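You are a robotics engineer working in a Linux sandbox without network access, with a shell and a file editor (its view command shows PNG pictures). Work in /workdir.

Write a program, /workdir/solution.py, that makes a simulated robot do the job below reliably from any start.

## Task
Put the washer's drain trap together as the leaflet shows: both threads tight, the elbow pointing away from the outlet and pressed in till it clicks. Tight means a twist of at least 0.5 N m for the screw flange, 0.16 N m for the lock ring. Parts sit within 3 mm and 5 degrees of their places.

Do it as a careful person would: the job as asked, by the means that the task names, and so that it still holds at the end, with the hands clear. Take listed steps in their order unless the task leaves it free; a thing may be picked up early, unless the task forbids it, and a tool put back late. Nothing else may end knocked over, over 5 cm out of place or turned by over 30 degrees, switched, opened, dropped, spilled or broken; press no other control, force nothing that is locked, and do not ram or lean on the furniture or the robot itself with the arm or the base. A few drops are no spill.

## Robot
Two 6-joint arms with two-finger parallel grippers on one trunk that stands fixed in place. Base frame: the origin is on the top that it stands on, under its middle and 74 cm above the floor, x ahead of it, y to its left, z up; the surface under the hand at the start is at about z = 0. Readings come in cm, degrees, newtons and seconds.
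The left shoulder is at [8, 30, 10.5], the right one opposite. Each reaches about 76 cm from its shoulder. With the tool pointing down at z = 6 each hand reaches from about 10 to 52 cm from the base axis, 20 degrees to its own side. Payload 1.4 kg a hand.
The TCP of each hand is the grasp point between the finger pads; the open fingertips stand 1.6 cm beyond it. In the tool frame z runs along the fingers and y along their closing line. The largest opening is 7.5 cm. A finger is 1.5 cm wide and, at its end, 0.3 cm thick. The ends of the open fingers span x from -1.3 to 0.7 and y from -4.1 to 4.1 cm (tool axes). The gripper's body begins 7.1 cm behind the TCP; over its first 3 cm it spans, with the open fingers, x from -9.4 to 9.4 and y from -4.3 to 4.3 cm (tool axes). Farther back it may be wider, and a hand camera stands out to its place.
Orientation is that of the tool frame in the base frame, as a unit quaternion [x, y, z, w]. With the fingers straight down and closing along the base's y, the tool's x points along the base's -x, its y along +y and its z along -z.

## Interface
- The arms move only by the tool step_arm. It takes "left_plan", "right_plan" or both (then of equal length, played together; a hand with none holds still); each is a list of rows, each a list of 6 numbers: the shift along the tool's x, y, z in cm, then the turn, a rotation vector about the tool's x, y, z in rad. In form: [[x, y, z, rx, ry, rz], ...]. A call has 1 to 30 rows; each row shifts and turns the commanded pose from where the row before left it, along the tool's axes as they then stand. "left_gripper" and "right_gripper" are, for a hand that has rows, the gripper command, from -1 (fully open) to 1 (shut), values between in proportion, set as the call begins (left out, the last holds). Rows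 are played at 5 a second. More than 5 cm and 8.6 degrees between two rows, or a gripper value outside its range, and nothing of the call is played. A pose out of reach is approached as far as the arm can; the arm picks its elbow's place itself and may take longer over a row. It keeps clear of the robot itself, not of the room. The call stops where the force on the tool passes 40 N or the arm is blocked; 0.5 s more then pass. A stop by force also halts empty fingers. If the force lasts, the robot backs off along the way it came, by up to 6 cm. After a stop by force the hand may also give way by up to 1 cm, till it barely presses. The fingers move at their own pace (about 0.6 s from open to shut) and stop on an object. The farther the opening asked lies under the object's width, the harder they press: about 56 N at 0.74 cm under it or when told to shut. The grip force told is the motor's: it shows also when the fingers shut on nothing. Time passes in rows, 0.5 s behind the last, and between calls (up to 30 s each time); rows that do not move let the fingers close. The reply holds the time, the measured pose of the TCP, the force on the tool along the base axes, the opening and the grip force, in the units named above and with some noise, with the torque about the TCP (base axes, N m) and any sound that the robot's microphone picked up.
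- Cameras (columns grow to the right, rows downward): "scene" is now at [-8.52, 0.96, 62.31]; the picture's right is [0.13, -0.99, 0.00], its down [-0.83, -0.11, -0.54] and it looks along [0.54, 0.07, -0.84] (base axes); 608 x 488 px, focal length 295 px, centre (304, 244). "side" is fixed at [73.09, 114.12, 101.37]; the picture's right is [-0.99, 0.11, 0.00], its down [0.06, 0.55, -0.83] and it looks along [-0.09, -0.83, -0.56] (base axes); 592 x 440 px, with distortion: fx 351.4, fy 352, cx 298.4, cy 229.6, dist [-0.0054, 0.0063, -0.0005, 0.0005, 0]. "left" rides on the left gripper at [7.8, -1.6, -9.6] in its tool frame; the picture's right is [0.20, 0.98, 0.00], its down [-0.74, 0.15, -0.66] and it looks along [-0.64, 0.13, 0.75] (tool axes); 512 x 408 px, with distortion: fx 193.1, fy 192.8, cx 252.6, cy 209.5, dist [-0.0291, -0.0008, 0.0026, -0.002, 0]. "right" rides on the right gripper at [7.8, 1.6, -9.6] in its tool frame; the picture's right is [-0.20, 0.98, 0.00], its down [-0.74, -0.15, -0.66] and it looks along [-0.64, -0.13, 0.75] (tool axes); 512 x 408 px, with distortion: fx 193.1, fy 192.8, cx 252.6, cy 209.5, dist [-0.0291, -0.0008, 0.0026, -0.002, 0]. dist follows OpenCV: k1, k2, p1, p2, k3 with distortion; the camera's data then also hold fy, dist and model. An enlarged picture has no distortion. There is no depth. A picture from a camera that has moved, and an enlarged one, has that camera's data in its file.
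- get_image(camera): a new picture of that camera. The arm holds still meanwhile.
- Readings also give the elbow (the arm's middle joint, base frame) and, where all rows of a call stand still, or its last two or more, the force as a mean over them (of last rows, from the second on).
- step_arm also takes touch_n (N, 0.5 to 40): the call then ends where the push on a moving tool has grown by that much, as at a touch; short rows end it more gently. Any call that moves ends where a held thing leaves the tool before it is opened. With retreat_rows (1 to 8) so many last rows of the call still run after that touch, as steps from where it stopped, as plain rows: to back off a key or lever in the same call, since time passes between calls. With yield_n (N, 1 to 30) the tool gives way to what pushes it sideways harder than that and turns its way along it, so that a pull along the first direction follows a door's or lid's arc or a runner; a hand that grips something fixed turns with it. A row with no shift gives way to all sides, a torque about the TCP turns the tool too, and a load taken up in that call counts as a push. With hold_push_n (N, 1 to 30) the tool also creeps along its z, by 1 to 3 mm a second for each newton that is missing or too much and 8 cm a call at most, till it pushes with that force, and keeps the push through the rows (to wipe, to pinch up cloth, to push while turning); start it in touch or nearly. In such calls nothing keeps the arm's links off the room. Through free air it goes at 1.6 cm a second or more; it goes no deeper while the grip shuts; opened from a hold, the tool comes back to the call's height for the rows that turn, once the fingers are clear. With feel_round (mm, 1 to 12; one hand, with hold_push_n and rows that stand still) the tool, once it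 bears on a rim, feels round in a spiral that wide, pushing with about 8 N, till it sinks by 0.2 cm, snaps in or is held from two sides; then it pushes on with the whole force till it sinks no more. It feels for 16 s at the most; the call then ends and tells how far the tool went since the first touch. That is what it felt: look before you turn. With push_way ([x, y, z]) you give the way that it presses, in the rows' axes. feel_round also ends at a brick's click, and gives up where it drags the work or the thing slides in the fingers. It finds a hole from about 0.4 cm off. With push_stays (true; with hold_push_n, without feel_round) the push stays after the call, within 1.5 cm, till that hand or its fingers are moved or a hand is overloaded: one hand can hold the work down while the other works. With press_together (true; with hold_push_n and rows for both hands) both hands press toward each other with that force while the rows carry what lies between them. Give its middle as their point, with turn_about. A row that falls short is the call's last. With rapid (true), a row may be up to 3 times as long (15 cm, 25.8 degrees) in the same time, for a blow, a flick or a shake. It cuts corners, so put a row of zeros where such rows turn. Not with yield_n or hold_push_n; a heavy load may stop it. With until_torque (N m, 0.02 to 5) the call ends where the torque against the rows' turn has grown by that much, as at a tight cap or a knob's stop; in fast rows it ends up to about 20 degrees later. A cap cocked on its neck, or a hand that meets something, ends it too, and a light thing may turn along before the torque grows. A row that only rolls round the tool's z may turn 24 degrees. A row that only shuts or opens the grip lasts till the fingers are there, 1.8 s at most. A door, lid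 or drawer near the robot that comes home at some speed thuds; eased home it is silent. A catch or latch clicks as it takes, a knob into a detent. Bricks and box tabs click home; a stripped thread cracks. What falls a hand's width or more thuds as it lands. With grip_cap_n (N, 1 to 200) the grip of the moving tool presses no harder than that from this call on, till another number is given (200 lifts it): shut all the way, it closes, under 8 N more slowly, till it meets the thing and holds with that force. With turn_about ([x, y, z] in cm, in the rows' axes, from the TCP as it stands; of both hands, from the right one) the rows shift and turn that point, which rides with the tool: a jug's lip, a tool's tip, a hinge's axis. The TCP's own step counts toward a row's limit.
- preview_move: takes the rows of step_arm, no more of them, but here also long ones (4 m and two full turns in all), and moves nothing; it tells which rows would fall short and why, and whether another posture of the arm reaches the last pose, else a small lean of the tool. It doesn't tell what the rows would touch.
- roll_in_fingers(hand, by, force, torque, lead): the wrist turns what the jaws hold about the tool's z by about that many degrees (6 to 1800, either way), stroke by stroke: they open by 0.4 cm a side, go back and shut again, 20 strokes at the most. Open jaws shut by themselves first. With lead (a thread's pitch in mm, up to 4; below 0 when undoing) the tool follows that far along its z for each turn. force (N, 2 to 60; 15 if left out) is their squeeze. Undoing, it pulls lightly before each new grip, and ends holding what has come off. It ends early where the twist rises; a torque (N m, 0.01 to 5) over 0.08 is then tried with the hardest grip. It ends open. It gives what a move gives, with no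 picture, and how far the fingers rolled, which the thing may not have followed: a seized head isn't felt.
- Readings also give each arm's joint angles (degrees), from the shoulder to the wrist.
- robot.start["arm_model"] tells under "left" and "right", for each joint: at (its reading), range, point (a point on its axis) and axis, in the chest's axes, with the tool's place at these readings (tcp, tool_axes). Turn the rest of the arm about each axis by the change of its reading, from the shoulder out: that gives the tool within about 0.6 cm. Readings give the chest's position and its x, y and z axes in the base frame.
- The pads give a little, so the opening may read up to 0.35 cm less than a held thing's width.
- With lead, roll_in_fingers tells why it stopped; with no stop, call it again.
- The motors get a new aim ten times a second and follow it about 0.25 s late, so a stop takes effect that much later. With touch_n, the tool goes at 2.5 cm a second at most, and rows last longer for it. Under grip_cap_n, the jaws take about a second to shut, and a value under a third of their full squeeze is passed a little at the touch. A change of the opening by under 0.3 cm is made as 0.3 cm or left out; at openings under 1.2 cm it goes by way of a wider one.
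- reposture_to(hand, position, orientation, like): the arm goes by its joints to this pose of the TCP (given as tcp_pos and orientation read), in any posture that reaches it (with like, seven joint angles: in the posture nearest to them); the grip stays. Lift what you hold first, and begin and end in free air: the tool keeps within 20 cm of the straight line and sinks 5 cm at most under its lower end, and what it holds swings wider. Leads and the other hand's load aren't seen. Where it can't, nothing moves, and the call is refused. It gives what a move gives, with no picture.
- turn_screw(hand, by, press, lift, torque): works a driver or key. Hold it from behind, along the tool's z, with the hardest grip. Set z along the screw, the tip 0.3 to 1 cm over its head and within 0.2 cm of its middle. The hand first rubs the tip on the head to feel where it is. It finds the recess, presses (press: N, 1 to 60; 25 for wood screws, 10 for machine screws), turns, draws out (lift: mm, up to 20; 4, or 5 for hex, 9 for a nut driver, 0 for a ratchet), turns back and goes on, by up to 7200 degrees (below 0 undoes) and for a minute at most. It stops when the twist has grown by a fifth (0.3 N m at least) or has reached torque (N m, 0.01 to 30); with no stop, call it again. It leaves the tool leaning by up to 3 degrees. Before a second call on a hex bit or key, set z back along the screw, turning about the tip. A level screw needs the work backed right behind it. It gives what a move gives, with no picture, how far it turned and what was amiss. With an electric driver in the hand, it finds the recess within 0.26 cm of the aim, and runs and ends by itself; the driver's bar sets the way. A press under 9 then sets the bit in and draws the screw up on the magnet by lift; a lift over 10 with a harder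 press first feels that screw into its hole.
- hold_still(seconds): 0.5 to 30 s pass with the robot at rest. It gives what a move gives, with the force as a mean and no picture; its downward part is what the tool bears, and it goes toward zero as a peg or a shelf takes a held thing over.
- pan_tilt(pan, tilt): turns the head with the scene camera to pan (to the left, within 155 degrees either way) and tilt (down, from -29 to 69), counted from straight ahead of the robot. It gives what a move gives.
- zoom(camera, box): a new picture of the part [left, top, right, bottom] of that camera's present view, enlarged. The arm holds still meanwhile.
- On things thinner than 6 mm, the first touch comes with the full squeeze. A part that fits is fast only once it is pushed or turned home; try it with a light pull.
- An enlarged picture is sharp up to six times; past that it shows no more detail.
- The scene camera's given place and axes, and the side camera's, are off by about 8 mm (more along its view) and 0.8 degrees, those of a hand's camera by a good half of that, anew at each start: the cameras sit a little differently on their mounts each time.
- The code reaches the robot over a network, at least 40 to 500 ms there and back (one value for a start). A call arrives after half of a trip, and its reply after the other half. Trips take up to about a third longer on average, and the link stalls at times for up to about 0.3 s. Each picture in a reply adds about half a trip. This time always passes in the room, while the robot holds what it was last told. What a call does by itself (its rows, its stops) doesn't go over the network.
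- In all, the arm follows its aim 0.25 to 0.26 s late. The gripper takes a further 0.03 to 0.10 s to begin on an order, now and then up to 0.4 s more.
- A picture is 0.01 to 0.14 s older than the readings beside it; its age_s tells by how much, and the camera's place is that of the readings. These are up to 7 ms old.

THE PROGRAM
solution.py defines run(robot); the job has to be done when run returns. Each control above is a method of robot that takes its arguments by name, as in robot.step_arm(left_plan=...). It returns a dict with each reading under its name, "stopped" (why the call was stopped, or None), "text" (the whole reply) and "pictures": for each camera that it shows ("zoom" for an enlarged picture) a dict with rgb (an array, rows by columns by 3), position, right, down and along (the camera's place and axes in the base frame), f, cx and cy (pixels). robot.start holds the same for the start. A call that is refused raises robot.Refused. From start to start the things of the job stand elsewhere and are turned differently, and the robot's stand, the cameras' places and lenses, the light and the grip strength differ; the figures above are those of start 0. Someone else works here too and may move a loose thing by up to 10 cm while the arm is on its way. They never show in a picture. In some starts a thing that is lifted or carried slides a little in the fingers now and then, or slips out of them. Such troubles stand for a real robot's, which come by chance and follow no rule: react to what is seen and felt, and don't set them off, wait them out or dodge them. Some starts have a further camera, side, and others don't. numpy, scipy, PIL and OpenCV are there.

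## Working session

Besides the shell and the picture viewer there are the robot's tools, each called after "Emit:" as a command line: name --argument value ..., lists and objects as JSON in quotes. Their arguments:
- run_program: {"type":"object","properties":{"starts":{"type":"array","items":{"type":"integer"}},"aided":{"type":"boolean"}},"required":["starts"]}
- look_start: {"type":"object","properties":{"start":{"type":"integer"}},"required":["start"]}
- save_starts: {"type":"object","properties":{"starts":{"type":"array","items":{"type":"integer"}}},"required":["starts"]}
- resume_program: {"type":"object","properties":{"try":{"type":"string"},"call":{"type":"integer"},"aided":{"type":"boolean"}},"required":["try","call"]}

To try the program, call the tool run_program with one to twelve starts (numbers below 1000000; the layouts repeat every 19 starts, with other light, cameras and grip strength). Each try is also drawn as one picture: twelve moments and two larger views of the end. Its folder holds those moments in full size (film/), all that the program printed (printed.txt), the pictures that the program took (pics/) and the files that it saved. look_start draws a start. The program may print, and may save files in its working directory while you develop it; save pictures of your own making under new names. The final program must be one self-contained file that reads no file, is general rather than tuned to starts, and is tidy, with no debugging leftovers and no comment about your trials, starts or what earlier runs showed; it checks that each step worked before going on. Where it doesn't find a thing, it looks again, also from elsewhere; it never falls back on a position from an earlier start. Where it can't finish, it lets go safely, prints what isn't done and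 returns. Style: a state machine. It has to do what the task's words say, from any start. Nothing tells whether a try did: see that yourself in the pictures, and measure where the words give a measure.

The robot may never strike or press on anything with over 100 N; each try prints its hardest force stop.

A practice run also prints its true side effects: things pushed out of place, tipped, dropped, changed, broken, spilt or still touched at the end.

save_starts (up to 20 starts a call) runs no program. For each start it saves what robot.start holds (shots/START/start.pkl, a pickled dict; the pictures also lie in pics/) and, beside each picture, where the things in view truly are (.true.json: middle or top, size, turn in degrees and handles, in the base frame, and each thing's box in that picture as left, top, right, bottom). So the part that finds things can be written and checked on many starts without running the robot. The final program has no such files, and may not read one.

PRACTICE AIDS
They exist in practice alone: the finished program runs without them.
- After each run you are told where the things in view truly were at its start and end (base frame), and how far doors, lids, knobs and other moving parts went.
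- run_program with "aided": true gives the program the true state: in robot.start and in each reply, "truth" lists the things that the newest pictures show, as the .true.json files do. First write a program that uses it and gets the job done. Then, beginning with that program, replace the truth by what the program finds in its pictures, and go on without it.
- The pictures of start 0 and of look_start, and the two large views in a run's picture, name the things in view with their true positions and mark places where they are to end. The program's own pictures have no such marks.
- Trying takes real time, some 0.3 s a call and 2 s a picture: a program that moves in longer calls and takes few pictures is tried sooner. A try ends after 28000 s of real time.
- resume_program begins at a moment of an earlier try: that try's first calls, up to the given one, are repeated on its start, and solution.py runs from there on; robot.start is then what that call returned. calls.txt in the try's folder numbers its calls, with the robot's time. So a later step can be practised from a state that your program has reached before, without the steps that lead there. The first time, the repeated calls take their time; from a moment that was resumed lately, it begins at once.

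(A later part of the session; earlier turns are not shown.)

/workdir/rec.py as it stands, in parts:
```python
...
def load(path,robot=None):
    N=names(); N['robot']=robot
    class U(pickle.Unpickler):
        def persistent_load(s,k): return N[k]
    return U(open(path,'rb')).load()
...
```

```bash
cd /workdir && cat lib/e_arm.py
```

```text
from d_things import *


# -------------------------------------------------------------------------------------------------------------- arms

WIDEST = 7.5
FRICTION = np.array([.35, .6, .8, 1., .6, .6]) * DEG     # how far each joint trails its command
SAG = np.array([0, .35, .15, 0, 0, 0]) * DEG
PLAY = np.array([.1, .03, .05, .2, .33, .6]) * DEG       # how far each link trails its motor, typically
# Deviations of an arm's errors: joint zeros, play, the base's place and lean, the tool's place and turn.
ERRORS = np.r_[np.array([1, 1, 1, 2, 2, 2.5]) * DEG, .4 * PLAY + .04 * DEG, [.5] * 3, [.45 * DEG] * 3,
               [.15] * 3, [.3 * DEG] * 3]


class Trouble(Exception):
    """A step did not work out."""


class Chain:
    """An arm's kinematics. Joints: heading, upper arm from upright, elbow, wrist pitch, wrist side, roll."""

    def __init__(self, start, side):
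        model, used = start['arm_model'][side], [0, 1, 3, 4, 5, 6]
        chest = pose(np.array(start['chest axes']).T, start['chest position'])
        points = apply(chest, np.array(model['point'])[used])
        axes = unit(np.array(model['axis'])[used] @ chest[:3, :3].T)
        tool = chest @ pose(Rotation.from_matrix(np.array(model['tool_axes']).T).as_matrix(), model['tcp'])
        wrist = points[5] + axes[5] * ((points[4] - points[5]) @ axes[5])
        self.wrist, self.base = apply(inv(tool), wrist), np.r_[points[0, :2], points[1, 2]]
        self.shoulder = norm(points[1, :2] - points[0, :2])
        self.lengths = norm(np.diff([points[1], points[2], points[3], wrist], axis=0))
        q = self.joints(tool)
        sense = np.sign((self.frames(q)[2] * axes).sum(1))
        travel = (np.array(model['range']) - np.array(model['at'])[:, None])[used] * DEG
        self.limits = np.sort(q[:, None] + sense[:, None] * travel, 1)

    def frames(self, q):
        """The tool's pose; the shoulder, elbow and both wrist points; the joints' axes."""
        H, lean = turn(2, q[..., 0]), np.cumsum(q[..., 1:4], -1)[..., None]
        out = H[..., None, :, 0]
        links = self.lengths[:, None] * (np.sin(lean) * out + np.cos(lean) * Z)
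        points = self.base + np.cumsum(np.concatenate([self.shoulder * out, links], -2), -2)
        forearm = H @ turn(1, lean[..., 2, 0])
        R = forearm @ turn(0, q[..., 4]) @ turn(2, q[..., 5])
        axes = np.stack([H[..., 2], H[..., 1], H[..., 1], H[..., 1], forearm[..., 0], R[..., 2]], -2)
        return pose(R, points[..., 3, :] - R @ self.wrist), points, axes

    def tool(self, q):
        return self.frames(q)[0]

    def joints(self, T):
        """The joint angles for tool poses; NaN where out of reach."""
        wrist = apply(T, self.wrist) - self.base
        heading = heading_of(wrist)
        M = turn(2, -heading) @ T[..., :3, :3]
        pitch = (np.arctan2(M[..., 0, 2], M[..., 2, 2]) + 1) % (2 * np.pi) - 1
        upper, fore, last = self.lengths
        r, z = norm(wrist[..., :2]) - self.shoulder - last * np.sin(pitch), wrist[..., 2] - last * np.cos(pitch)
        cos = (r * r + z * z - upper ** 2 - fore ** 2) / (2 * upper * fore)
        elbow = np.arccos(np.where(np.abs(cos) < 1, cos, np.nan))
        lean = np.arctan2(r, z) - np.arctan2(fore * np.sin(elbow), upper + fore * cos)
        return np.stack([heading, lean, elbow, pitch - lean - elbow, np.arcsin(np.clip(-M[..., 1, 2], -1, 1)),
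                         np.arctan2(M[..., 1, 0], M[..., 1, 1])], -1)

    def margin(self, q):
        """The least angle left to a joint's end."""
        return np.nan_to_num(np.minimum(q - self.limits[:, 0], self.limits[:, 1] - q).min(-1), nan=-9.)


def hand_balls(width, camera):
    """Balls (x, y, z, radius) that cover a hand, in the tool's frame."""
    balls = []
    for z, thick in ((1.42, .3), (.7, .42), (-.1, .58), (-1., .78), (-2., 1.15), (-3.2, 1.65), (-4.7, 2.2)):
        edge = -.55 - .89 * (1.57 - z) + thick / 2
        for x in np.linspace(.7 - thick / 2, edge, 2 + int((.7 - edge) / (thick + .9))):
            balls += [(x, side * (width + thick) / 2, z, thick / 2) for side in (1, -1)]
    for x in np.linspace(-.4, -8.4, 4):
        balls += [(x, side * (width / 2 + 1.1), -6.5, 1.4) for side in (1, -1)]
        balls += [(x, y, -7.7, 1.4) for y in (-3.2, 0, 3.2)]
    balls += [(-4.4, 0, z, 3.4) for z in (-10.5, -13.5, -16.5)] + [(-8.3, 0, -9.5, 2.)]
    balls += [(8.5, camera[1], -10.4, 2.), (5.2, .8 * camera[1], -11.3, 1.1), (2., .5 * camera[1], -12., 1.1)]
    return np.array(balls)


class Arm:
    """One arm. Its poses are true ones in the station's frame, as far as its errors are known."""

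    def __init__(self, robot, side):
        self.robot, self.side, self.chain = robot, side, Chain(robot.start, side)
        self.lens = robot.start['pictures'][side]
        self.command = self.read(robot.start)
        self.reply, self.q, self.play = robot.start, self.chain.joints(self.command), np.zeros(6)
        self.given_mount = self.mount = inv(self.command) @ camera_pose(self.lens)
        self.stand, self.errors = np.eye(4), np.zeros(len(ERRORS))
        self.opening, self.cast = WIDEST, np.zeros(2)
        self.load, self.hold = None, None       # the part in the hand and its pose in the tool's frame

    def read(self, reply):
        return pose(Rotation.from_quat(reply[self.side + '_orientation']).as_matrix(), reply[self.side + '_tcp_pos'])

    @property
    def width(self):
        return self.reply[self.side + '_gripper_width']

    @property
    def tool(self):
        return self.tool_at(self.q, self.play)

    @property
    def base(self):
        return apply(self.stand, self.chain.base)

    def true_frames(self):
        """What goes before and after the nominal chain."""
        base = pose(p=self.chain.base)
        return self.stand @ base @ from_twist(self.errors[12:18]) @ inv(base), from_twist(self.errors[18:])

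    def lag(self, play):
        return self.errors[:6] - (PLAY + self.errors[6:12]) * play

    def tool_at(self, q, play=0.):
        before, after = self.true_frames()
        return before @ self.chain.tool(q + self.lag(play)) @ after

    def joints_for(self, T, play=0.):
        before, after = self.true_frames()
        return self.chain.joints(inv(before) @ T @ inv(after)) - self.lag(play)

    def reaches(self, T, spare=3 * DEG):
        return self.chain.margin(self.joints_for(T)) > spare

    def balls(self, q, width=None):
        """Centres and radii of balls round the hand and the links; the upper arm's are the last five."""
        hand = hand_balls(self.width if width is None else width, self.mount[:3, 3])
        points = self.chain.frames(q + self.lag(0.))[1]
        links = [points[..., k, None, :] + t[:, None] * (points[..., k + 1, None, :] - points[..., k, None, :])
                 for k, t in ((2, np.array([.4, .8])), (1, np.linspace(.2, 1, 5)), (0, np.linspace(0, 1, 5)))]
        links = apply(self.true_frames()[0], np.concatenate(links, -2))
        return (np.concatenate([apply(self.tool_at(q), hand[:, :3]), links], -2),
                np.r_[hand[:, 3], 3.8, 3.8, np.full(10, 4.6)])

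    def note(self, reading):
        q = self.chain.joints(reading)
        self.play, self.q = np.clip(self.play + (q - self.q) / PLAY, -1, 1), q

    def send(self, commands, opening=None, **options):
        """Plays commanded poses as rows. Returns why the robot stopped early, or None."""
        if opening is not None:
            self.opening = opening
            options[self.side + '_gripper'] = float(np.clip(1 - 2 * opening / WIDEST, -1, 1))
        for first in range(0, len(commands), 30):
            poses = np.concatenate([[self.command], commands[first:first + 30]])
            rows = twist_to(np.eye(4), inv(poses[:-1]) @ poses[1:], np.zeros(3))
            self.reply = self.robot.step_arm(**{self.side + '_plan': rows.round(5).tolist()}, **options)
            self.note(self.read(self.reply))
            self.command = poses[-1]
            if self.reply['stopped'] or 'commanded pose is now' in self.reply['text']:
                self.command = self.read(self.reply)
                return self.reply['stopped']
        return None

    def follow(self, path, trim=0., touching=False, **options):
        """Moves through joint angles, leading each joint by what its friction takes."""
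        lead = FRICTION * np.clip((path[-1] - self.q) / (.15 * DEG), -1, 1) - SAG + trim
        limits = self.chain.limits + [.3 * DEG, -.3 * DEG]
        commands = self.chain.tool(np.clip(path + lead, *limits.T))
        step = twist_to(self.command, commands[0], self.command[:3, 3])
        count = int(max(norm(step[:3]) / 4.5, norm(step[3:]) / .145)) + 1
        stopped = self.send(np.concatenate([between(self.command, commands[0], count, np.zeros(3)), commands[1:]]),
                            **options)
        if not (stopped or touching) and (np.abs(self.q - path[-1]) > FRICTION + 1.2 * DEG).any():
            self.command = self.chain.tool(self.q + lead)
        return stopped

    def swing(self, goal, pace=3.):
        """Moves straight in joint space, by `pace` a row at most."""
        fine = self.chain.tool(np.linspace(self.q, goal, 21))
        steps = twist_to(np.eye(4), inv(fine[:-1]) @ fine[1:], np.zeros(3))
        count = int(20 * max(norm(steps[:, :3]).max() / pace, norm(steps[:, 3:]).max() / (pace * 2.3 * DEG))) + 1
        return self.follow(np.linspace(self.q, goal, count + 1)[1:])

    def trace(self, poses, **options):
        """Moves the tool through poses."""
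        play = np.clip(self.play + (self.joints_for(poses[-1], self.play) - self.q) / PLAY / 2, -1, 1)
        path = self.joints_for(poses, play)
        if self.chain.margin(path).min() < -1 * DEG:
            raise Trouble('the %s arm cannot reach' % self.side)
        return self.follow(path, **options)

    def glide(self, goal, pace=1., pivot=np.zeros(3), **options):
        """Moves the tool straight to a pose, by `pace` a row at most."""
        twist = twist_to(self.tool, goal, self.tool[:3, 3])
        count = int(max(norm(twist[:3]) / pace, norm(twist[3:]) / (min(pace, 2) * 3.5 * DEG))) + 1
        return self.trace(between(self.tool, goal, count, pivot), **options)

    def settle(self, goal, point=np.zeros(3), within=.08, tries=6):
        """Corrects the pose until a point of the tool's frame is that near its goal, sideways."""
        trim = np.zeros(6)
        for _ in range(tries):
            miss = twist_to(self.tool, goal, apply(self.tool, point))
            if norm(miss[:3] * [1, 1, .5]) < within and norm(miss[3:]) < 1 * DEG:
                break
            self.trace(goal[None], trim=trim)
            trim = trim + .3 * np.clip(self.joints_for(goal, self.play) - self.q, -FRICTION, FRICTION)

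    def grip(self, opening, force=None):
        """Opens or shuts the fingers and waits for them."""
        options = {} if force is None else {'grip_cap_n': force}
        self.send(np.array([self.command] * (1 if opening else 4)), opening, **options)
```

```bash
cd /workdir && cat lib/f_scene.py; cat solution.py rec.py dev.py tmp/v1.py mont.py
```

```text
from e_arm import *


# ------------------------------------------------------------------------------------------------------------- scene

POLE = Shape(post(1, 0, 4., 75), post(0, 0, 7.5, 6))
PEDESTAL = Shape(post(0, 0, 5.5, 14), block((-5, 5), (-11, 11), (0, 1)))
POT_ALONE = Shape(*POT, tint='grey')
POT_TOP = np.array([0, 0, 10.])
BOARD_CHROMA = np.array([.33, -.38])
LOOSE_SLACK, ANCHORED_SLACK = spread(.15, .4 * DEG), spread(.025, .15 * DEG)


def ground(points):
    """Height of the table, the board or the gasket's rails under points."""
    x, y = points[..., 0], points[..., 1]
    on_board = (x > BOARD_X[0]) & (x < BOARD_X[1]) & (np.abs(y) < BOARD_Y[1])
    return np.where((np.abs(x - 3.5) < 6.5) & (np.abs(np.abs(y - 21) - 3.55) < .8), 2.1, BOARD_TOP * on_board)


def rested(shape, R, place):
    """The pose of a shape that is turned by R and set down with its middle over a place."""
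    T = pose(R, np.r_[place[:2], 0] - R @ shape.centre)
    skin = apply(T, shape.skin)
    return shift(z=(ground(skin) - skin[:, 2]).max()) @ T


def patches(view, shape, turns, places, count):
    """Where on the table the view shows a patch of the shape's colour and size: (score, place), best first."""
    like = cv2.GaussianBlur(view.likeness(shape.tint), (0, 0), 2)
    skin = shape.skin[np.linspace(0, len(shape.skin) - 1, 43).astype(int)] - shape.centre
    skin *= np.maximum(1 - .3 / norm(skin), 0)[:, None]
    round_it = turn(2, midpoints(16) * 2 * np.pi)[:, :, 0] @ view.camera[:3, :3].T * (shape.radius + .6)
    places = places[view.shows(places + Z * 2)]
    if not len(places):
        return []
    scores = []
    for R in turns:
        middles = places + Z * (ground(places) - (skin @ R.T)[:, 2].min())[:, None]
        inner, outer = [sample(like, view.project(middles[:, None] + p)).mean(1) for p in (skin @ R.T, round_it)]
        scores.append(inner - .7 * outer)
    scores, best = np.max(scores, 0), []
    while len(best) < count and scores.max() > .1:
        best.append((scores.max(), places[scores.argmax()]))
        scores = np.where(norm(places - best[-1][1]) < shape.radius + 1, 0, scores)
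    return best


def grid(xs, ys, step):
    return np.stack(np.meshgrid(np.arange(*xs, step), np.arange(*ys, step), [0.]), -1).reshape(-1, 3)


class Scene:
    """Both arms, and what is known of the things round them."""

    def __init__(self, robot):
        self.robot, self.random = robot, np.random.default_rng(0)
        self.arms = [Arm(robot, 'left'), Arm(robot, 'right')]
        self.poses = {}             # of the parts that no hand holds, by shape
        self.station_known = False
        self.keep_above = 11.       # nothing on the table is higher; dropped once the parts are found
        self.sightings, self.built = [], []

    def other(self, arm):
        return self.arms[arm is self.arms[0]]

    # -- keeping clear

    def things(self, but=()):
        fixed = [(STATION, np.eye(4))] if self.station_known else []
        return fixed + [(shape, T) for shape, T in self.poses.items() if shape not in but]

    def gaps(self, points, but=()):
        """Distances from points to the table, to the things on it and to the leaflet's side of the board."""
        flat = points.reshape(-1, 3)
        gap = flat[:, 2] - self.keep_above
        if self.station_known:
            gap = np.minimum(gap, .95 * (BOARD_X[1] + 2 + .3 * flat[:, 2] - flat[:, 0]))
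        stands = [(PEDESTAL, pose(arm.stand[:3, :3], arm.base * [1, 1, 0])) for arm in self.arms]
        for shape, T in self.things(but) + stands + [(POLE, self.arms[0].stand)]:
            near = norm(flat - apply(T, shape.centre)) < shape.radius + np.minimum(gap, 8)
            gap[near] = np.minimum(gap[near], shape.gap(apply(inv(T), flat[near])))
        return gap.reshape(points.shape[:-1])

    def clearance(self, arm, q, width=None, but=(), with_load=True, with_other=True):
        """The least gap that the arm leaves to anything, for each row of joint angles."""
        centres, radii = arm.balls(q, width)
        gap = (self.gaps(centres[:, :-5], but) - radii[:-5]).min(1)
        hand = norm(centres[:, :-12, None] - centres[:, None, -5:]) - radii[:-12, None] - radii[-5:]
        gap = np.minimum(gap, hand.min((1, 2)))
        if with_other:
            others, other_radii = self.other(arm).balls(self.other(arm).q)
            big, other_big = radii > 1, other_radii > .35
            apart = norm(centres[:, big | (radii < .16), None] - others[other_big]) - other_radii[other_big]
            gap = np.minimum(gap, (apart.min(2) - radii[big | (radii < .16)]).min(1) - 2)
        if arm.load and with_load:
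            gap = np.minimum(gap, self.gaps(apply(arm.tool_at(q) @ arm.hold, arm.load.skin[::3]), but).min(1))
        return gap

    def route(self, arm, goal, room=2.):
        """Joint waypoints to a goal that keep clear of everything, or None."""
        ends = np.array([arm.q, goal])
        tight = self.clearance(arm, ends) - .25
        places = arm.tool_at(ends)[:, :3, 3]
        for attempt in range(250):
            size = min(attempt / 60, 1.5)
            shares = [[], [.5], [.1, .9], [.15], [.85]][attempt and 1 + attempt % 4]
            vias = [arm.q + t * (goal - arm.q) + size * (self.random.normal(0, .2, 6) - [0, .35, .15, 0, 0, 0])
                    for t in shares]
            way = np.array([arm.q, *vias, goal])
            if len(vias) and arm.chain.margin(way[1:-1]).min() < 3 * DEG:
                continue
            path = np.concatenate([np.linspace(a, b, int(norm((b - a) * [1, 1, 1, .5, .4, .3]) / .05) + 2)
                                   for a, b in zip(way, way[1:])])
            away = norm(arm.tool_at(path)[:, None, :3, 3] - places)
            if (self.clearance(arm, path) > np.minimum(room, (tight + .25 * away).min(1))).all():
                return way[1:]
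        return None

    def travel(self, arm, goal):
        way = self.route(arm, goal)
        if way is None:
            self.park(self.other(arm))
            way = self.route(arm, goal)
        if way is None:
            raise Trouble('no free way for the %s arm' % arm.side)
        self.take(arm, way)

    def take(self, arm, way):
        for q in way:
            if arm.swing(q, 2. if arm.load else 3.2):
                raise Trouble('the %s arm was stopped on its way' % arm.side)

    def park(self, arm):
        """Draws an arm back to its own side."""
        goal = np.array([20 * np.sign(arm.chain.base[1]), -35, 82, 88, 0, 0]) * DEG
        way = self.route(arm, goal) if np.abs(goal - arm.q).max() > 3 * DEG else None
        self.take(arm, [] if way is None else way)

    # -- looking

    def blockers(self, arm=None):
        hands = [(hand_shape(each.width), each.tool) for each in self.arms]
        loads = [(each.load, each.tool @ each.hold) for each in self.arms if each.load]
        return hands + loads + self.things()

    def snap(self, arm, point, radius):
        """An enlarged picture of a ball, from where the arm stands."""
        local, lens = apply(inv(arm.tool @ arm.mount), point), arm.lens
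        size = np.array(lens['rgb'].shape[1::-1]) - 1.
        stretch = norm(local) / local[2]
        half = np.minimum(max(lens['f'] * radius / local[2] * stretch ** .5, 36) * np.array([1.25, 1]), size / 2)
        middle = np.clip(local[:2] / local[2] * lens['f'] + [lens['cx'], lens['cy']], half, size - half)
        picture = self.robot.zoom(camera=arm.side, box=np.r_[middle - half, middle + half].round(1).tolist())
        picture = picture['pictures']['zoom']
        arm.note(camera_pose(picture) @ inv(arm.given_mount))
        return View(picture, arm.tool @ arm.mount, LOOSE_SLACK, self.blockers(), arm.cast)

    def aim(self, arm, point, distance, elevation, azimuth=None, roll=None, radius=3., of=(), room=3.):
        """Moves an arm to where its camera sees a ball from about that distance and direction. False if it can't."""
        count, normal = 4000, self.random.normal
        R = (turn(2, heading_of(point - arm.base) + normal(0, .5, count)) @ turn(1, normal(2.8, .55, count))
             @ turn(0, normal(0, .4, count)) @ turn(2, normal(0, .9, count)) @ arm.mount[:3, :3])
        top = -.12 - radius / distance
        sight = unit(np.c_[normal(0, .15, count), top - np.abs(normal(0, .15, count)), np.ones(count)])
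        away, reach = -(R @ sight[..., None])[..., 0], distance * self.random.uniform(.85, 1.5, count)
        eyes = point + reach[:, None] * away
        q = arm.joints_for(pose(R, eyes) @ inv(arm.mount))
        cost = np.abs(np.arcsin(away[:, 2]) - elevation) / (8 * DEG) + np.abs(reach / distance - 1) * 8
        cost += .5 * norm(q - arm.q) + 3 * norm(sight[:, :2]) + (0 if roll is None else 4 * np.abs(q[:, 5] - roll))
        if azimuth is not None:
            cost += np.abs(wrap(heading_of(away) - azimuth)) * np.cos(elevation) / (12 * DEG)
        order = [k for k in np.argsort(cost) if arm.chain.margin(q[k]) > 5 * DEG][:400]
        others = [(shape, T) for shape, T in self.things(but=of) if shape is not STATION or STATION not in of]
        others.append((hand_shape(self.other(arm).width), self.other(arm).tool))
        probes, tries = point + .4 * radius * np.r_[np.eye(3), -np.eye(3)[:2]], 0
        for k in order:
            hidden = any((shape.hits(apply(inv(T), eyes[k]), apply(inv(T), probes)) < .93).any() for shape, T in others)
            if not hidden and tries < 4 and self.clearance(arm, q[k][None])[0] > room:
                way, tries = self.route(arm, q[k]), tries + 1
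                if way is not None:
                    self.take(arm, way)
                    return True
        return False

    # -- calibration

    def find_mount(self, arm):
        """Finds how the camera sits on the hand from pictures of the fingers."""
        views, hands = [], []
        for opening in (2., WIDEST):
            arm.grip(opening)
            view = self.snap(arm, apply(arm.tool, -1.2 * Z), 5.2)
            view.camera, view.slack, view.blockers = arm.given_mount, spread(.01, .05 * DEG), []
            views.append(view)
            hands.append(hand_shape(arm.width))
        eye, sight = arm.given_mount[:3, 3], unit(arm.given_mount[:3, 3])
        starts = []
        for depth in np.arange(-1.2, 1.3, .3):
            slid = [slide(view, hand, pose(p=depth * sight), 1.3, .06) for view, hand in zip(views, hands)]
            starts.append((sum(score for score, _ in slid), [T for _, T in slid]))
        starts.sort(key=lambda each: -each[0])
        found = max((fit(views, hands, np.eye(4), spread(.5, .8 * DEG), each, .1, np.zeros(3)) for _, each in starts[:3]),
                    key=lambda each: each.score)
        if found.score < .45:
            return False
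        arm.mount = inv(found.pose) @ arm.given_mount
        return True

    def see_station(self, arm, view, guesses, rough):
        """Finds the station in a view and keeps what that tells of the arm. False if it isn't found."""
        view.blockers = view.blockers[:2]
        doubt, reach = (spread(1.2, 4 * DEG), 6) if rough else (spread(.5, 1.2 * DEG), 3)
        found = locate([view], STATION, guesses, doubt, reach, .3, 6 if rough else 2, POT_TOP)
        if found.score < .55 or found.share < .25:
            return False
        view.camera = inv(found.pose) @ view.camera
        lever = np.eye(6)
        lever[:3, 3:] = np.cross(POT_TOP - apply(view.camera @ inv(arm.mount), arm.chain.wrist), np.eye(3))
        back = np.kron(np.eye(2), found.pose[:3, :3].T)
        doubt = back @ inv(found.information) @ back.T + lever @ spread(.08, .3 * DEG) @ lever.T
        self.sightings.append((arm, arm.q, arm.play, view.camera, inv(np.linalg.cholesky(doubt))))
        board = grid((-14, 11), (-28, 29), 1.) + Z * BOARD_TOP
        board = board[(np.abs(board[:, :2]) > [9, 10]).any(1) & view.shows(board)]
        if len(board) > 150:
            arm.cast = np.median(sample(view.chroma(), view.project(board)[None])[0], 0) - BOARD_CHROMA
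        self.calibrate()
        return True

    def calibrate(self):
        """Fits the robot's stand and both arms' errors to all sightings of the station."""
        def misses(x):
            terms = [x[3:]]
            for each, errors in zip(self.arms, x[3:].reshape(2, -1)):
                each.stand, each.errors = inv(pose(turn(2, x[2]), (x[0], x[1], 0))), errors * ERRORS
                own = [sighting[1:] for sighting in self.sightings if sighting[0] is each]
                if own:
                    q, play, cameras, whiten = map(np.array, zip(*own))
                    miss = (whiten @ twist_to(each.tool_at(q, play) @ each.mount, cameras, POT_TOP)[..., None])[..., 0]
                    terms.append((miss / (1 + (miss ** 2).sum(1, keepdims=True) / 25) ** .25).ravel())
            return np.concatenate(terms)

        arm, q, _, camera, _ = self.sightings[0]
        station = arm.chain.tool(q) @ arm.mount @ inv(camera)
        first = np.r_[station[:2, 3], heading_of(station[:3, 0]), np.zeros(2 * len(ERRORS))]
        misses(least_squares(misses, first, method='lm', max_nfev=400).x)
        self.station_known = True

    def find_station(self, arm):
        """Looks for the pot in front of the robot, from several places if need be."""
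        for y, elevation in ((0, 55), (10, 40), (-10, 40), (0, 70)):
            if self.aim(arm, np.array([35., y, 5]), 38, elevation * DEG, radius=12, room=5):
                view = self.snap(arm, np.array([35., y, 5]), 24)
                turns = turn(2, np.arange(4) * np.pi / 2)
                for _, place in patches(view, POT_ALONE, turns, grid((15, 55), (-30, 30), 1.5), 4):
                    guesses = [pose(turn(2, a), place + z * unit(view.camera[:3, 3] - place))
                               for a in np.arange(48) * np.pi / 24 for z in (-2.5, 0, 2.5)]
                    if self.see_station(arm, self.snap(arm, place + POT_TOP / 2, 15), guesses, True):
                        return
        raise Trouble('the pot was not found')

    def learn(self, arm):
        """Sights the station from varied postures until the arm's errors are known."""
        side, seen = np.sign(arm.chain.base[1]), 0
        plan = [(30, 50, 0), (24, 30, 50), (24, 65, -50), (32, 25, -35), (22, 45, 20), (30, 65, 70), (24, 25, -70),
                (26, 40, 0), (28, 55, 35), (28, 35, -20)]
        for distance, elevation, roll in plan:
            if seen < 7 and self.aim(arm, POT_TOP / 2, distance, elevation * DEG, roll=side * roll * DEG, radius=9,
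                                     of=[STATION], room=4 if seen < 2 else 2):
                view = self.snap(arm, POT_TOP / 2, 15)
                seen += self.see_station(arm, view, [np.eye(4)], seen < 3)
        if seen < 4:
            raise Trouble('the %s camera does not make out the pot' % arm.side)

    # -- finding parts

    def survey(self, rounds=3):
        """Finds all loose parts on the table, looking from more places while one is missing."""
        loose = [part for part in PARTS if part not in self.built and all(arm.load is not part for arm in self.arms)]
        for part in loose:
            self.poses.pop(part, None)
        self.keep_above = 11.
        looks = [[(-18, 10, 70), (-2, 21, 70), (-15, 25, 65)], [(-22, 0, 55), (0, 12, 45), (-6, 30, 50)],
                 [(-26, 14, 60), (8, 0, 75), (-12, 36, 60), (6, 30, 70)]]
        for spots in looks[:rounds]:
            views = []
            for arm in self.arms:
                self.park(self.other(arm))
                for x, y, elevation in spots:
                    spot = np.array([x, y * np.sign(arm.chain.base[1]), 0.])
                    if self.aim(arm, spot, 33, elevation * DEG, radius=10, of=[STATION] + PARTS):
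                        views.append(self.snap(arm, spot, 17))
            for part in sorted(loose, key=lambda part: -part.radius):
                found = None if part in self.poses else self.search(part, views)
                if found:
                    self.poses[part] = found.pose
            if all(part in self.poses for part in loose):
                break
        self.keep_above = 0.

    def search(self, part, views):
        """The best match of a part in views of the table, or None."""
        places = grid((-36, 16), (-46, 46), 1.)
        places = places[self.gaps_to_things(places + Z * 3.5) > 1]
        seen = sorted((patch for view in views for patch in patches(view, part, part.turns(np.pi / 3), places, 2)),
                      key=lambda patch: -patch[0])
        fits = []
        while seen and len(fits) < 4 and not any(found.score > .75 for found in fits):
            place = seen[0][1]
            seen = [patch for patch in seen if norm(patch[1] - place) > 3]
            probes = place + part.radius * np.r_[np.eye(3), -np.eye(3)[:2]] + Z * 2
            near = sorted(views, key=lambda view: view.depth(place) / view.f - view.shows(probes).sum())[:2]
            near = [view for view in near if view.shows(probes).sum() >= 3]
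            guesses = [rested(part, R, place) for R in part.turns(np.pi / 8)]
            if near:
                fits.append(locate(near, part, guesses, spread([1.5, 1.5, .4], 8 * DEG), 2.5, .15, 2))
        return max((found for found in fits if found.score > .45), key=lambda found: found.score, default=None)

    def gaps_to_things(self, points):
        return np.min([shape.gap(apply(inv(T), points)) for shape, T in self.things()], 0)
import os; os.environ['OMP_NUM_THREADS']='1'
import sys,pickle,time; sys.path[:0]=['/workdir/lib','/workdir']
from f_scene import *
import rec
np.set_printoptions(suppress=True,linewidth=170,precision=2)
def run(robot):
    robot=rec.Rec(robot); S=Scene(robot); t=time.process_time(); out=open('out.txt','w')
    try:
        for a in S.arms:
            a.glide(pose(turn(1,-15*DEG)@a.tool[:3,:3],a.tool[:3,3]+[-3,0,7]),2.)
        for a in S.arms: print(S.find_mount(a),twist_to(a.given_mount,a.mount,a.mount[:3,3])*[1,1,1,57,57,57],file=out)
        S.park(S.arms[1]); S.find_station(S.arms[0])
        for a in S.arms: S.learn(a); S.park(a)
        for a in S.arms: print(a.errors[:6]/DEG,a.errors[6:12]/DEG,a.errors[12:15],a.cast,file=out)
        print(len(S.sightings),inv(a.stand)[:2,3],heading_of(a.stand[:3,0])/DEG,time.process_time()-t,file=out)
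        rec.dump((len(robot.log)-1,S),'cal.pkl',robot)
        S.survey(); rec.dump((len(robot.log)-1,S),'survey.pkl',robot)
    finally: robot.save()
"dev: records calls; replays them offline"
import pickle,copy
class Rec:
    def __init__(s,robot): s.r=robot; s.start=robot.start; s.Refused=robot.Refused; s.log=[('start',{},robot.start)]; s.truth={}; s.see(robot.start)
    def see(s,r):
        for t in r.get('truth') or []: s.truth[t['name']]=t
    def __getattr__(s,n):
        f=getattr(s.r,n)
        def g(**k):
            r=f(**k); s.log.append((n,k,r)); s.see(r); return r
        return g
    def save(s): pickle.dump(s.log,open('log.pkl','wb'))
class Replay:
    class Refused(Exception): pass
    def __init__(s,path): s.log=pickle.load(open(path,'rb')); s.start=s.log[0][2]; s.i=0
    def __getattr__(s,n):
        def g(**k):
            s.i+=1; e=s.log[s.i]; assert e[0]==n,(s.i,e[0],n); return e[2]
        return g
def names():
    import d_things,f_scene
    return {k:v for m in (d_things,f_scene) for k,v in vars(m).items() if isinstance(v,d_things.Shape)}
def dump(obj,path,robot=None):
    N={id(v):k for k,v in names().items()}; N[id(robot)]='robot'
    class P(pickle.Pickler):
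        def persistent_id(s,o): return N.get(id(o)) if o is not None else None
    with open(path,'wb') as f: P(f).dump(obj)
def load(path,robot=None):
    N=names(); N['robot']=robot
    class U(pickle.Unpickler):
        def persistent_load(s,k): return N[k]
    return U(open(path,'rb')).load()
TRUE={'cup':'water seal cup','gasket':'flange gasket','flange':'screw flange','pipe':'odour pipe','basket':'lint basket','lock ring':'lock ring','bush':'rubber bush','elbow':'hose elbow'}
import sys,pickle; sys.path[:0]=['/workdir/lib','/workdir']
from d_things import *
from mont import mont
np.set_printoptions(suppress=True,linewidth=170,precision=2)
def draw(view, items, scale=1, gamma=.8):
    im=cv2.cvtColor(np.clip(view.image,0,255).astype(np.uint8),cv2.COLOR_RGB2BGR); im=(255*(im/255.)**gamma).astype(np.uint8); im=cv2.resize(im,None,fx=scale,fy=scale,interpolation=cv2.INTER_CUBIC)
    for k,(sh,T) in enumerate(items):
        for u in Outline(view,sh,T).pixels: cv2.circle(im,tuple((((u+.5)*scale-.5)*16).round().astype(int)),12,[(255,0,255),(0,255,255),(255,255,0)][k%3],-1,cv2.LINE_AA,4)
    return im
def tpose(t,shape):
    "upright truth -> pose"
    return shift(*(np.array(t['centre'])-shape.centre))
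import sys; sys.path.insert(0,'/workdir')
from dev import *; from f_scene import *
import rec
for st in (0,3,8,12,15,6):
    d=f'runs/010_start{st}/'; R=rec.Replay(d+'log.pkl'); R.i,S=rec.load(d+'cal.pkl',R); views=[]; snap=S.snap
    def s2(*a):
        v=snap(*a); views.append((R.i,a[0].side,v.camera,v.blockers,v.cast)); return v
    S.snap=s2
    _,S2=rec.load(d+'survey.pkl'); S.search=lambda p,vs: None
    try: S.survey()
    except Exception as e: pass
    rec.dump(views,d+'views.pkl')
    tr={}
    for e in R.log:
        for t in e[2].get('truth') or []: tr[t['name']]=t
    B=np.array(tr['trap board']['centre'])*[1,1,0]+[2,0,0]; pickle.dump((B,tr),open(d+'truth.pkl','wb'))
    print(st,len(views),open(d+'out.txt').read().split('\n')[-2])
    print('   ','; '.join(p.name+(' --' if p not in S2.poses else ' %.2f t%d/%d'%(norm(apply(S2.poses[p],p.centre)+B-tr[rec.TRUE[p.name]]['centre']),tilt_of(S2.poses[p])/DEG,tr[rec.TRUE[p.name]]['tilt'])) for p in PARTS))
import sys, cv2, numpy as np
def mont(files, out, cols=2, scale=1.0, labels=None):
    ims=[cv2.imread(f) if isinstance(f,str) else f for f in files]
    ims=[cv2.resize(i,None,fx=scale,fy=scale,interpolation=cv2.INTER_AREA if scale<1 else cv2.INTER_CUBIC) for i in ims]
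    h=max(i.shape[0] for i in ims); w=max(i.shape[1] for i in ims)
    rows=(len(ims)+cols-1)//cols
    M=np.zeros((rows*h,cols*w,3),np.uint8)
    for k,i in enumerate(ims):
        r,c=divmod(k,cols); M[r*h:r*h+i.shape[0],c*w:c*w+i.shape[1]]=i
        lab=labels[k] if labels else (files[k].split('/')[-1][:-4] if isinstance(files[k],str) else '')
        cv2.putText(M,lab,(c*w+4,r*h+14),cv2.FONT_HERSHEY_SIMPLEX,0.45,(0,0,0),3)
        cv2.putText(M,lab,(c*w+4,r*h+14),cv2.FONT_HERSHEY_SIMPLEX,0.45,(0,255,255),1)
    cv2.imwrite(out,M)
if __name__=='__main__':
    mont(sys.argv[4:],sys.argv[1],int(sys.argv[2]),float(sys.argv[3]))
```

```bash
cd /workdir && ls runs runs/001_start0/pics | head -80; ls start0/pics; python -c "
import json
for t in json.load(open('shots/0/pics/000_scene.true.json')): print(t)
" 2>&1 | cut -c1-330 | head -40
```

```text
runs:
001_start0
003_start0
004_start0
004_start11
004_start4
005_start0
006_start0
007_start10
007_start13
007_start8
008_start0
008_start3
009_start0
009_start12
009_start3
009_start8
010_start0
010_start12
010_start15
010_start3
010_start6
010_start8

runs/001_start0/pics:
000_left.json
000_left.png
000_right.json
000_right.png
000_scene.json
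000_scene.png
000_side.json
000_side.png
001_zoom.json
001_zoom.png
002_zoom.json
002_zoom.png
003_zoom.json
003_zoom.png
004_zoom.json
004_zoom.png
005_zoom.json
005_zoom.png
006_zoom.json
006_zoom.png
007_zoom.json
007_zoom.png
008_zoom.json
008_zoom.png
009_zoom.json
009_zoom.png
010_zoom.json
010_zoom.png
011_zoom.json
011_zoom.png
012_zoom.json
012_zoom.png
013_zoom.json
013_zoom.png
000_left.json
000_left.png
000_right.json
000_right.png
000_scene.json
000_scene.png
000_side.json
000_side.png
time_s
things
```

View /workdir/start0/pics/000_scene.png

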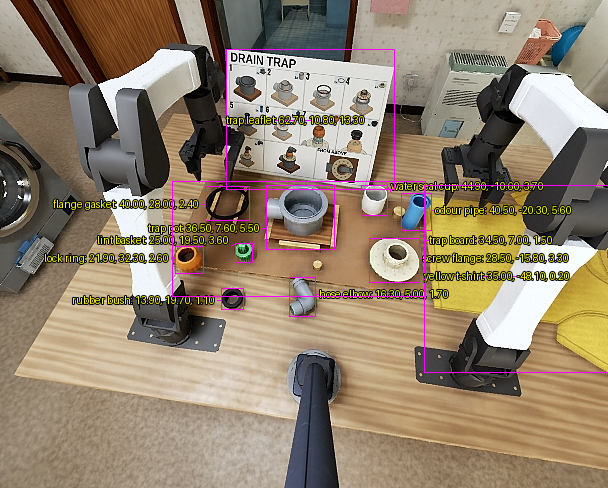

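```bash
cd /workdir && python mont.py tmp/a.png 4 0.65 runs/001_start0/pics/0{01,02,03,04,05,06,07,08,09,10,11,12,13}_zoom.png; python -c "
import json
for t in json.load(open('shots/0/pics/000_scene.true.json'))['things']: print(t)
" 2>&1 | cut -c1-260 | head -40
```

```text
{'name': 'water seal cup', 'centre': [44.9, -10.6, 3.7], 'size': [5.8, 5.8, 5.6], 'yaw': 0.0, 'tilt': 0, 'foot_top_z': [0.9, 6.5], 'box': [361, 185, 387, 215]}
{'name': 'flange gasket', 'centre': [40.0, 28.0, 2.4], 'size': [11.4, 11.3, 0.6], 'yaw': -90.0, 'tilt': 0, 'foot_top_z': [2.1, 2.7], 'box': [205, 186, 249, 220]}
{'name': 'odour pipe', 'centre': [40.5, -20.3, 5.6], 'size': [4.8, 4.7, 9.4], 'yaw': -37.0, 'tilt': 0, 'foot_top_z': [0.9, 10.3], 'box': [401, 193, 431, 230]}
{'name': 'lint basket', 'centre': [25.0, 19.5, 3.6], 'size': [3.9, 3.8, 5.3], 'yaw': -90.0, 'tilt': 0, 'foot_top_z': [0.9, 6.2], 'box': [235, 243, 252, 262]}
{'name': 'rubber bush', 'centre': [13.9, 19.7, 1.1], 'size': [4.6, 4.5, 2.2], 'yaw': -38.0, 'tilt': 0, 'foot_top_z': [0.0, 2.2], 'box': [221, 288, 243, 309]}
{'name': 'screw flange', 'centre': [28.5, -15.8, 3.3], 'size': [11.6, 11.5, 4.8], 'yaw': -90.0, 'tilt': 0, 'foot_top_z': [0.9, 5.7], 'box': [369, 238, 419, 282]}
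{'name': 'lock ring', 'centre': [21.9, 32.3, 2.6], 'size': [6.0, 5.8, 3.4], 'yaw': -96.0, 'tilt': 0, 'foot_top_z': [0.9, 4.3], 'box': [175, 246, 203, 273]}
{'name': 'hose elbow', 'centre': [16.3, 5.0, 1.7], 'size': [7.8, 3.6, 6.1], 'yaw': 36.0, 'tilt': 97, 'foot_top_z': [-0.4, 3.9], 'box': [289, 277, 315, 316]}
{'name': 'yellow t-shirt', 'centre': [35.0, -48.1, 0.2], 'corners': [[60.2, -59.6, 0.3], [51.7, -25.0, 0.2], [18.4, -25.0, 0.2], [9.8, -59.6, 0.3]], 'top_z': 0.8, 'own_corners': [[51.7, -25.0, 0.2], [18.4, -25.0, 0.2], [9.8, -59.6, 0.3], [60.2, -59.6, 0.3]], '
{'name': 'trap pot', 'centre': [36.5, 7.6, 5.5], 'size': [16.2, 13.0, 9.2], 'yaw': -90.0, 'tilt': 0, 'foot_top_z': [0.9, 10.1], 'box': [266, 185, 334, 249]}
{'name': 'trap board', 'centre': [34.5, 7.0, 1.5], 'size': [60.0, 27.0, 2.9], 'yaw': -90.0, 'tilt': 0, 'foot_top_z': [0.0, 2.9], 'box': [172, 181, 425, 296]}
{'name': 'trap leaflet', 'centre': [62.7, 10.8, 13.3], 'size': [42.0, 19.3, 26.5], 'yaw': -94.0, 'tilt': 0, 'foot_top_z': [0.0, 26.5], 'box': [226, 49, 394, 189]}
```

View /workdir/tmp/a.png

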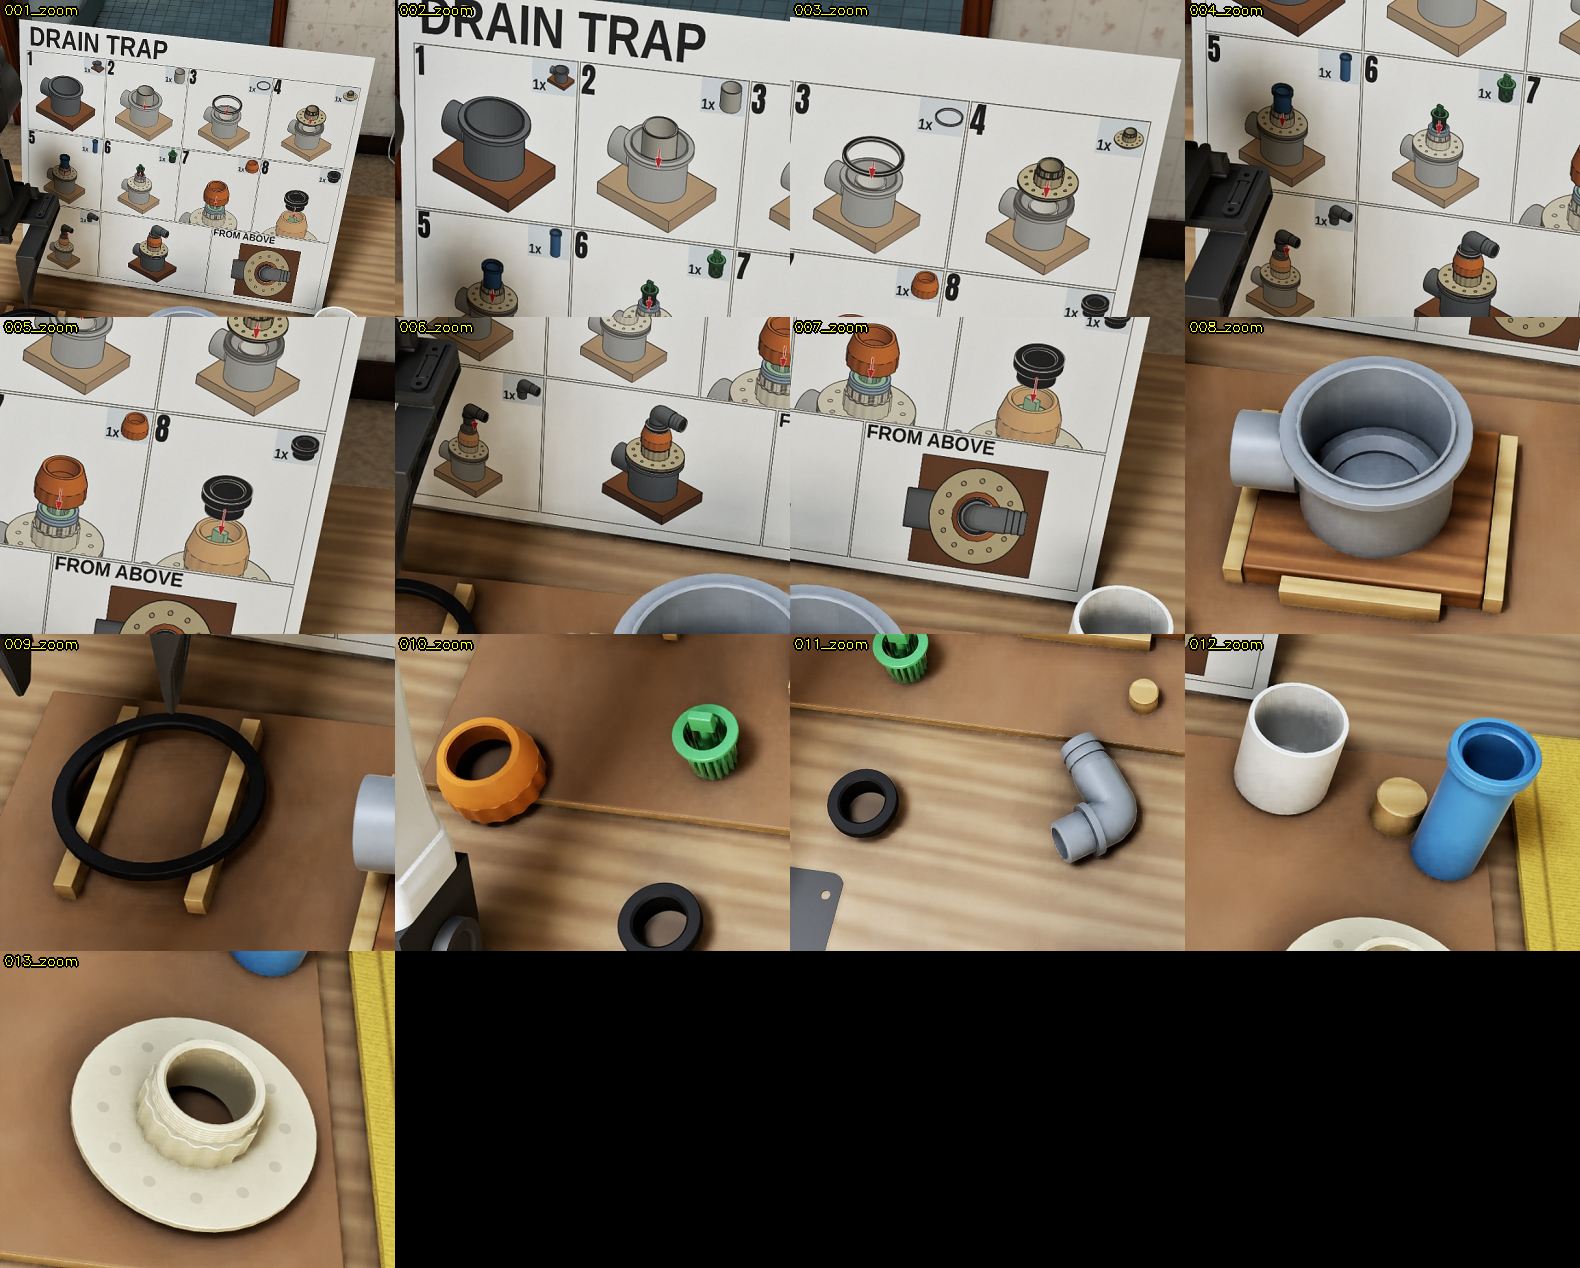

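```bash
cd /workdir && head -5 runs/010_start0/calls.txt; tail -3 runs/010_start0/calls.txt | cut -c1-200; ls runs/010_start0; cat runs/010_start0/out.txt; python - <<'E'
import pickle
L=pickle.load(open('runs/010_start0/log.pkl','rb')); print(len(L)); 
for e in L[-4:]: print(e[0],list(e[1]),list(e[2]), e[2].get('text','')[:900])
E
cat tmp/fake.py
```

```text
1 1.4 s step_arm
2 2.8 s step_arm
3 3.9 s step_arm
4 4.0 s zoom
5 5.2 s step_arm
55 92.3 s zoom
56 94.4 s step_arm
57 94.5 s zoom
cal.pkl
calls.txt
film
film.png
log.pkl
out.txt
pics
printed.txt
solution.py
survey.pkl
truth.pkl
views.pkl
True [ 0.51 -0.03 -0.62  0.59  0.35  0.09]
True [ 0.13  0.05 -0.22 -0.01  0.02 -0.14]
[ 0.34 -0.05  0.27  1.78 -0.25  1.2 ] [ 0.06  0.01 -0.01  0.09  0.05  0.12] [ 0.18 -0.1   0.07] [-0.09  0.07]
[ 0.4  -0.16  0.27 -0.5   0.46 -1.76] [ 0.04  0.02 -0.03  0.08 -0.06  0.2 ] [-0.18  0.1  -0.04] [-0.05  0.05]
15 [36.2   7.11] -0.4389795382145047 11.398426518
58
step_arm ['right_plan'] ['stopped', 'text', 't', 'left_tcp_pos', 'left_orientation', 'left_wrist_force', 'left_torque', 'left_gripper_width', 'left_grasp_force', 'left_joint angles', 'left_elbow', 'right_tcp_pos', 'right_orientation', 'right_wrist_force', 'right_torque', 'right_gripper_width', 'right_grasp_force', 'right_joint angles', 'right_elbow', "right joints allow a turn about the tool's z of", 'chest position', 'chest axes', 'head pan, tilt', 'truth', 'pictures'] t: 92.3
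left_tcp_pos: [24.29, 36.4, 29.32]
left_orientation: [-0.153, 0.91, 0.063, 0.381]
left_wrist_force: [0.4, -1.6, -2.4]
left_torque: [0.01, 0.12, -0.02]
left_gripper_width: 7.5
left_grasp_force: 0.2
left_joint angles: [-19.6, -34.9, 0.0, 95.7, 73.8, 89.5, -0.4]
left_elbow: [-6.29, 25.59, 32.18]
right_tcp_pos: [33.73, -23.73, 19.62]
right_orientation: [0.349, 0.897, 0.265, -0.051]
right_wrist_force: [-3.9, 1.6, -2.4]
right_torque: [-0.06, -0.02, -0.04]
right_gripper_width: 7.48
right_grasp_force: 0.0
right_joint angles: [-9.4, 6.1, 0.0, 90.3, 83.1, 58.7, 33.3]
right_elbow: [10.8, -30.79, 36.8]
right joints allow a turn about the tool's z of: [80.0, -160.0]
chest position: [0.01, 0.0, 10.51]
chest axes: [[1.0, 0.0, 0.0], [0.0, 1.0, 0.0], [0.0, 0.0, 1.0]]
head pan, tilt: [7.3, 57.2]
zoom ['camera', 'box'] ['stopped', 'text', '1.60 times; it has an f, cx and cy of its own', 'truth', 'pictures'] 1.60 times; it has an f, cx and cy of its own
step_arm ['right_plan'] ['stopped', 'text', 't', 'left_tcp_pos', 'left_orientation', 'left_wrist_force', 'left_torque', 'left_gripper_width', 'left_grasp_force', 'left_joint angles', 'left_elbow', 'right_tcp_pos', 'right_orientation', 'right_wrist_force', 'right_torque', 'right_gripper_width', 'right_grasp_force', 'right_joint angles', 'right_elbow', "right joints allow a turn about the tool's z of", 'chest position', 'chest axes', 'head pan, tilt', 'truth', 'pictures'] t: 94.4
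left_tcp_pos: [24.29, 36.41, 29.34]
left_orientation: [-0.153, 0.91, 0.063, 0.381]
left_wrist_force: [0.8, -1.6, -2.9]
left_torque: [0.02, 0.08, 0.02]
left_gripper_width: 7.5
left_grasp_force: 0.1
left_joint angles: [-19.6, -34.9, 0.0, 95.7, 73.8, 89.5, -0.4]
left_elbow: [-6.29, 25.59, 32.18]
right_tcp_pos: [18.0, -20.15, 18.45]
right_orientation: [0.127, 0.98, 0.126, 0.092]
right_wrist_force: [0.2, -1.3, 3.0]
right_torque: [-0.03, 0.07, 0.01]
right_gripper_width: 7.48
right_grasp_force: 0.1
right_joint angles: [21.2, -32.0, 0.0, 114.6, 81.1, 82.4, 37.1]
right_elbow: [-5.18, -34.29, 32.9]
right joints allow a turn about the tool's z of: [80.0, -190.0]
chest position: [0.01, 0.0, 10.51]
chest axes: [[1.0, 0.0, 0.0], [0.0, 1.0, 0.0], [0.0, 0.0, 1.0]]
head pan, tilt: [7.3, 57.2]
zoom ['camera', 'box'] ['stopped', 'text', '1.48 times; it has an f, cx and cy of its own', 'truth', 'pictures'] 1.48 times; it has an f, cx and cy of its own
import sys; sys.path.insert(0,'/workdir')
from dev import *; from f_scene import *
import time
class F:
    def __init__(s): s.start=pickle.load(open('shots/0/start.pkl','rb')); s.r=dict(s.start); s.T={x:Arm.read(type('a',(),{'side':x}),s.start) for x in('left','right')}
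    def step_arm(s,**k):
        for x in s.T:
            for r in k.get(x+'_plan',[]):
                assert norm(np.array(r[:3]))<=5 and norm(np.array(r[3:]))<=.15,r
                s.T[x]=s.T[x]@from_twist(np.array(r))
            s.r[x+'_tcp_pos']=s.T[x][:3,3]; s.r[x+'_orientation']=Rotation.from_matrix(s.T[x][:3,:3]).as_quat()
        s.r.update(stopped=None,text=''); print({a:len(b) for a,b in k.items() if 'plan' in a},s.T['left'][:3,3],s.T['right'][:3,3]); return dict(s.r)
S=Scene(F())
for a in S.arms: a.glide(pose(turn(1,-15*DEG)@a.tool[:3,:3],a.tool[:3,3]+[-3,0,7]),2.); print(a.q/DEG)
for a in S.arms: S.park(a); print(a.tool)
t=time.time(); print(S.aim(S.arms[0],np.array([35.,0,5]),38,55*DEG,radius=12,room=5),time.time()-t,S.arms[0].q/DEG)
```

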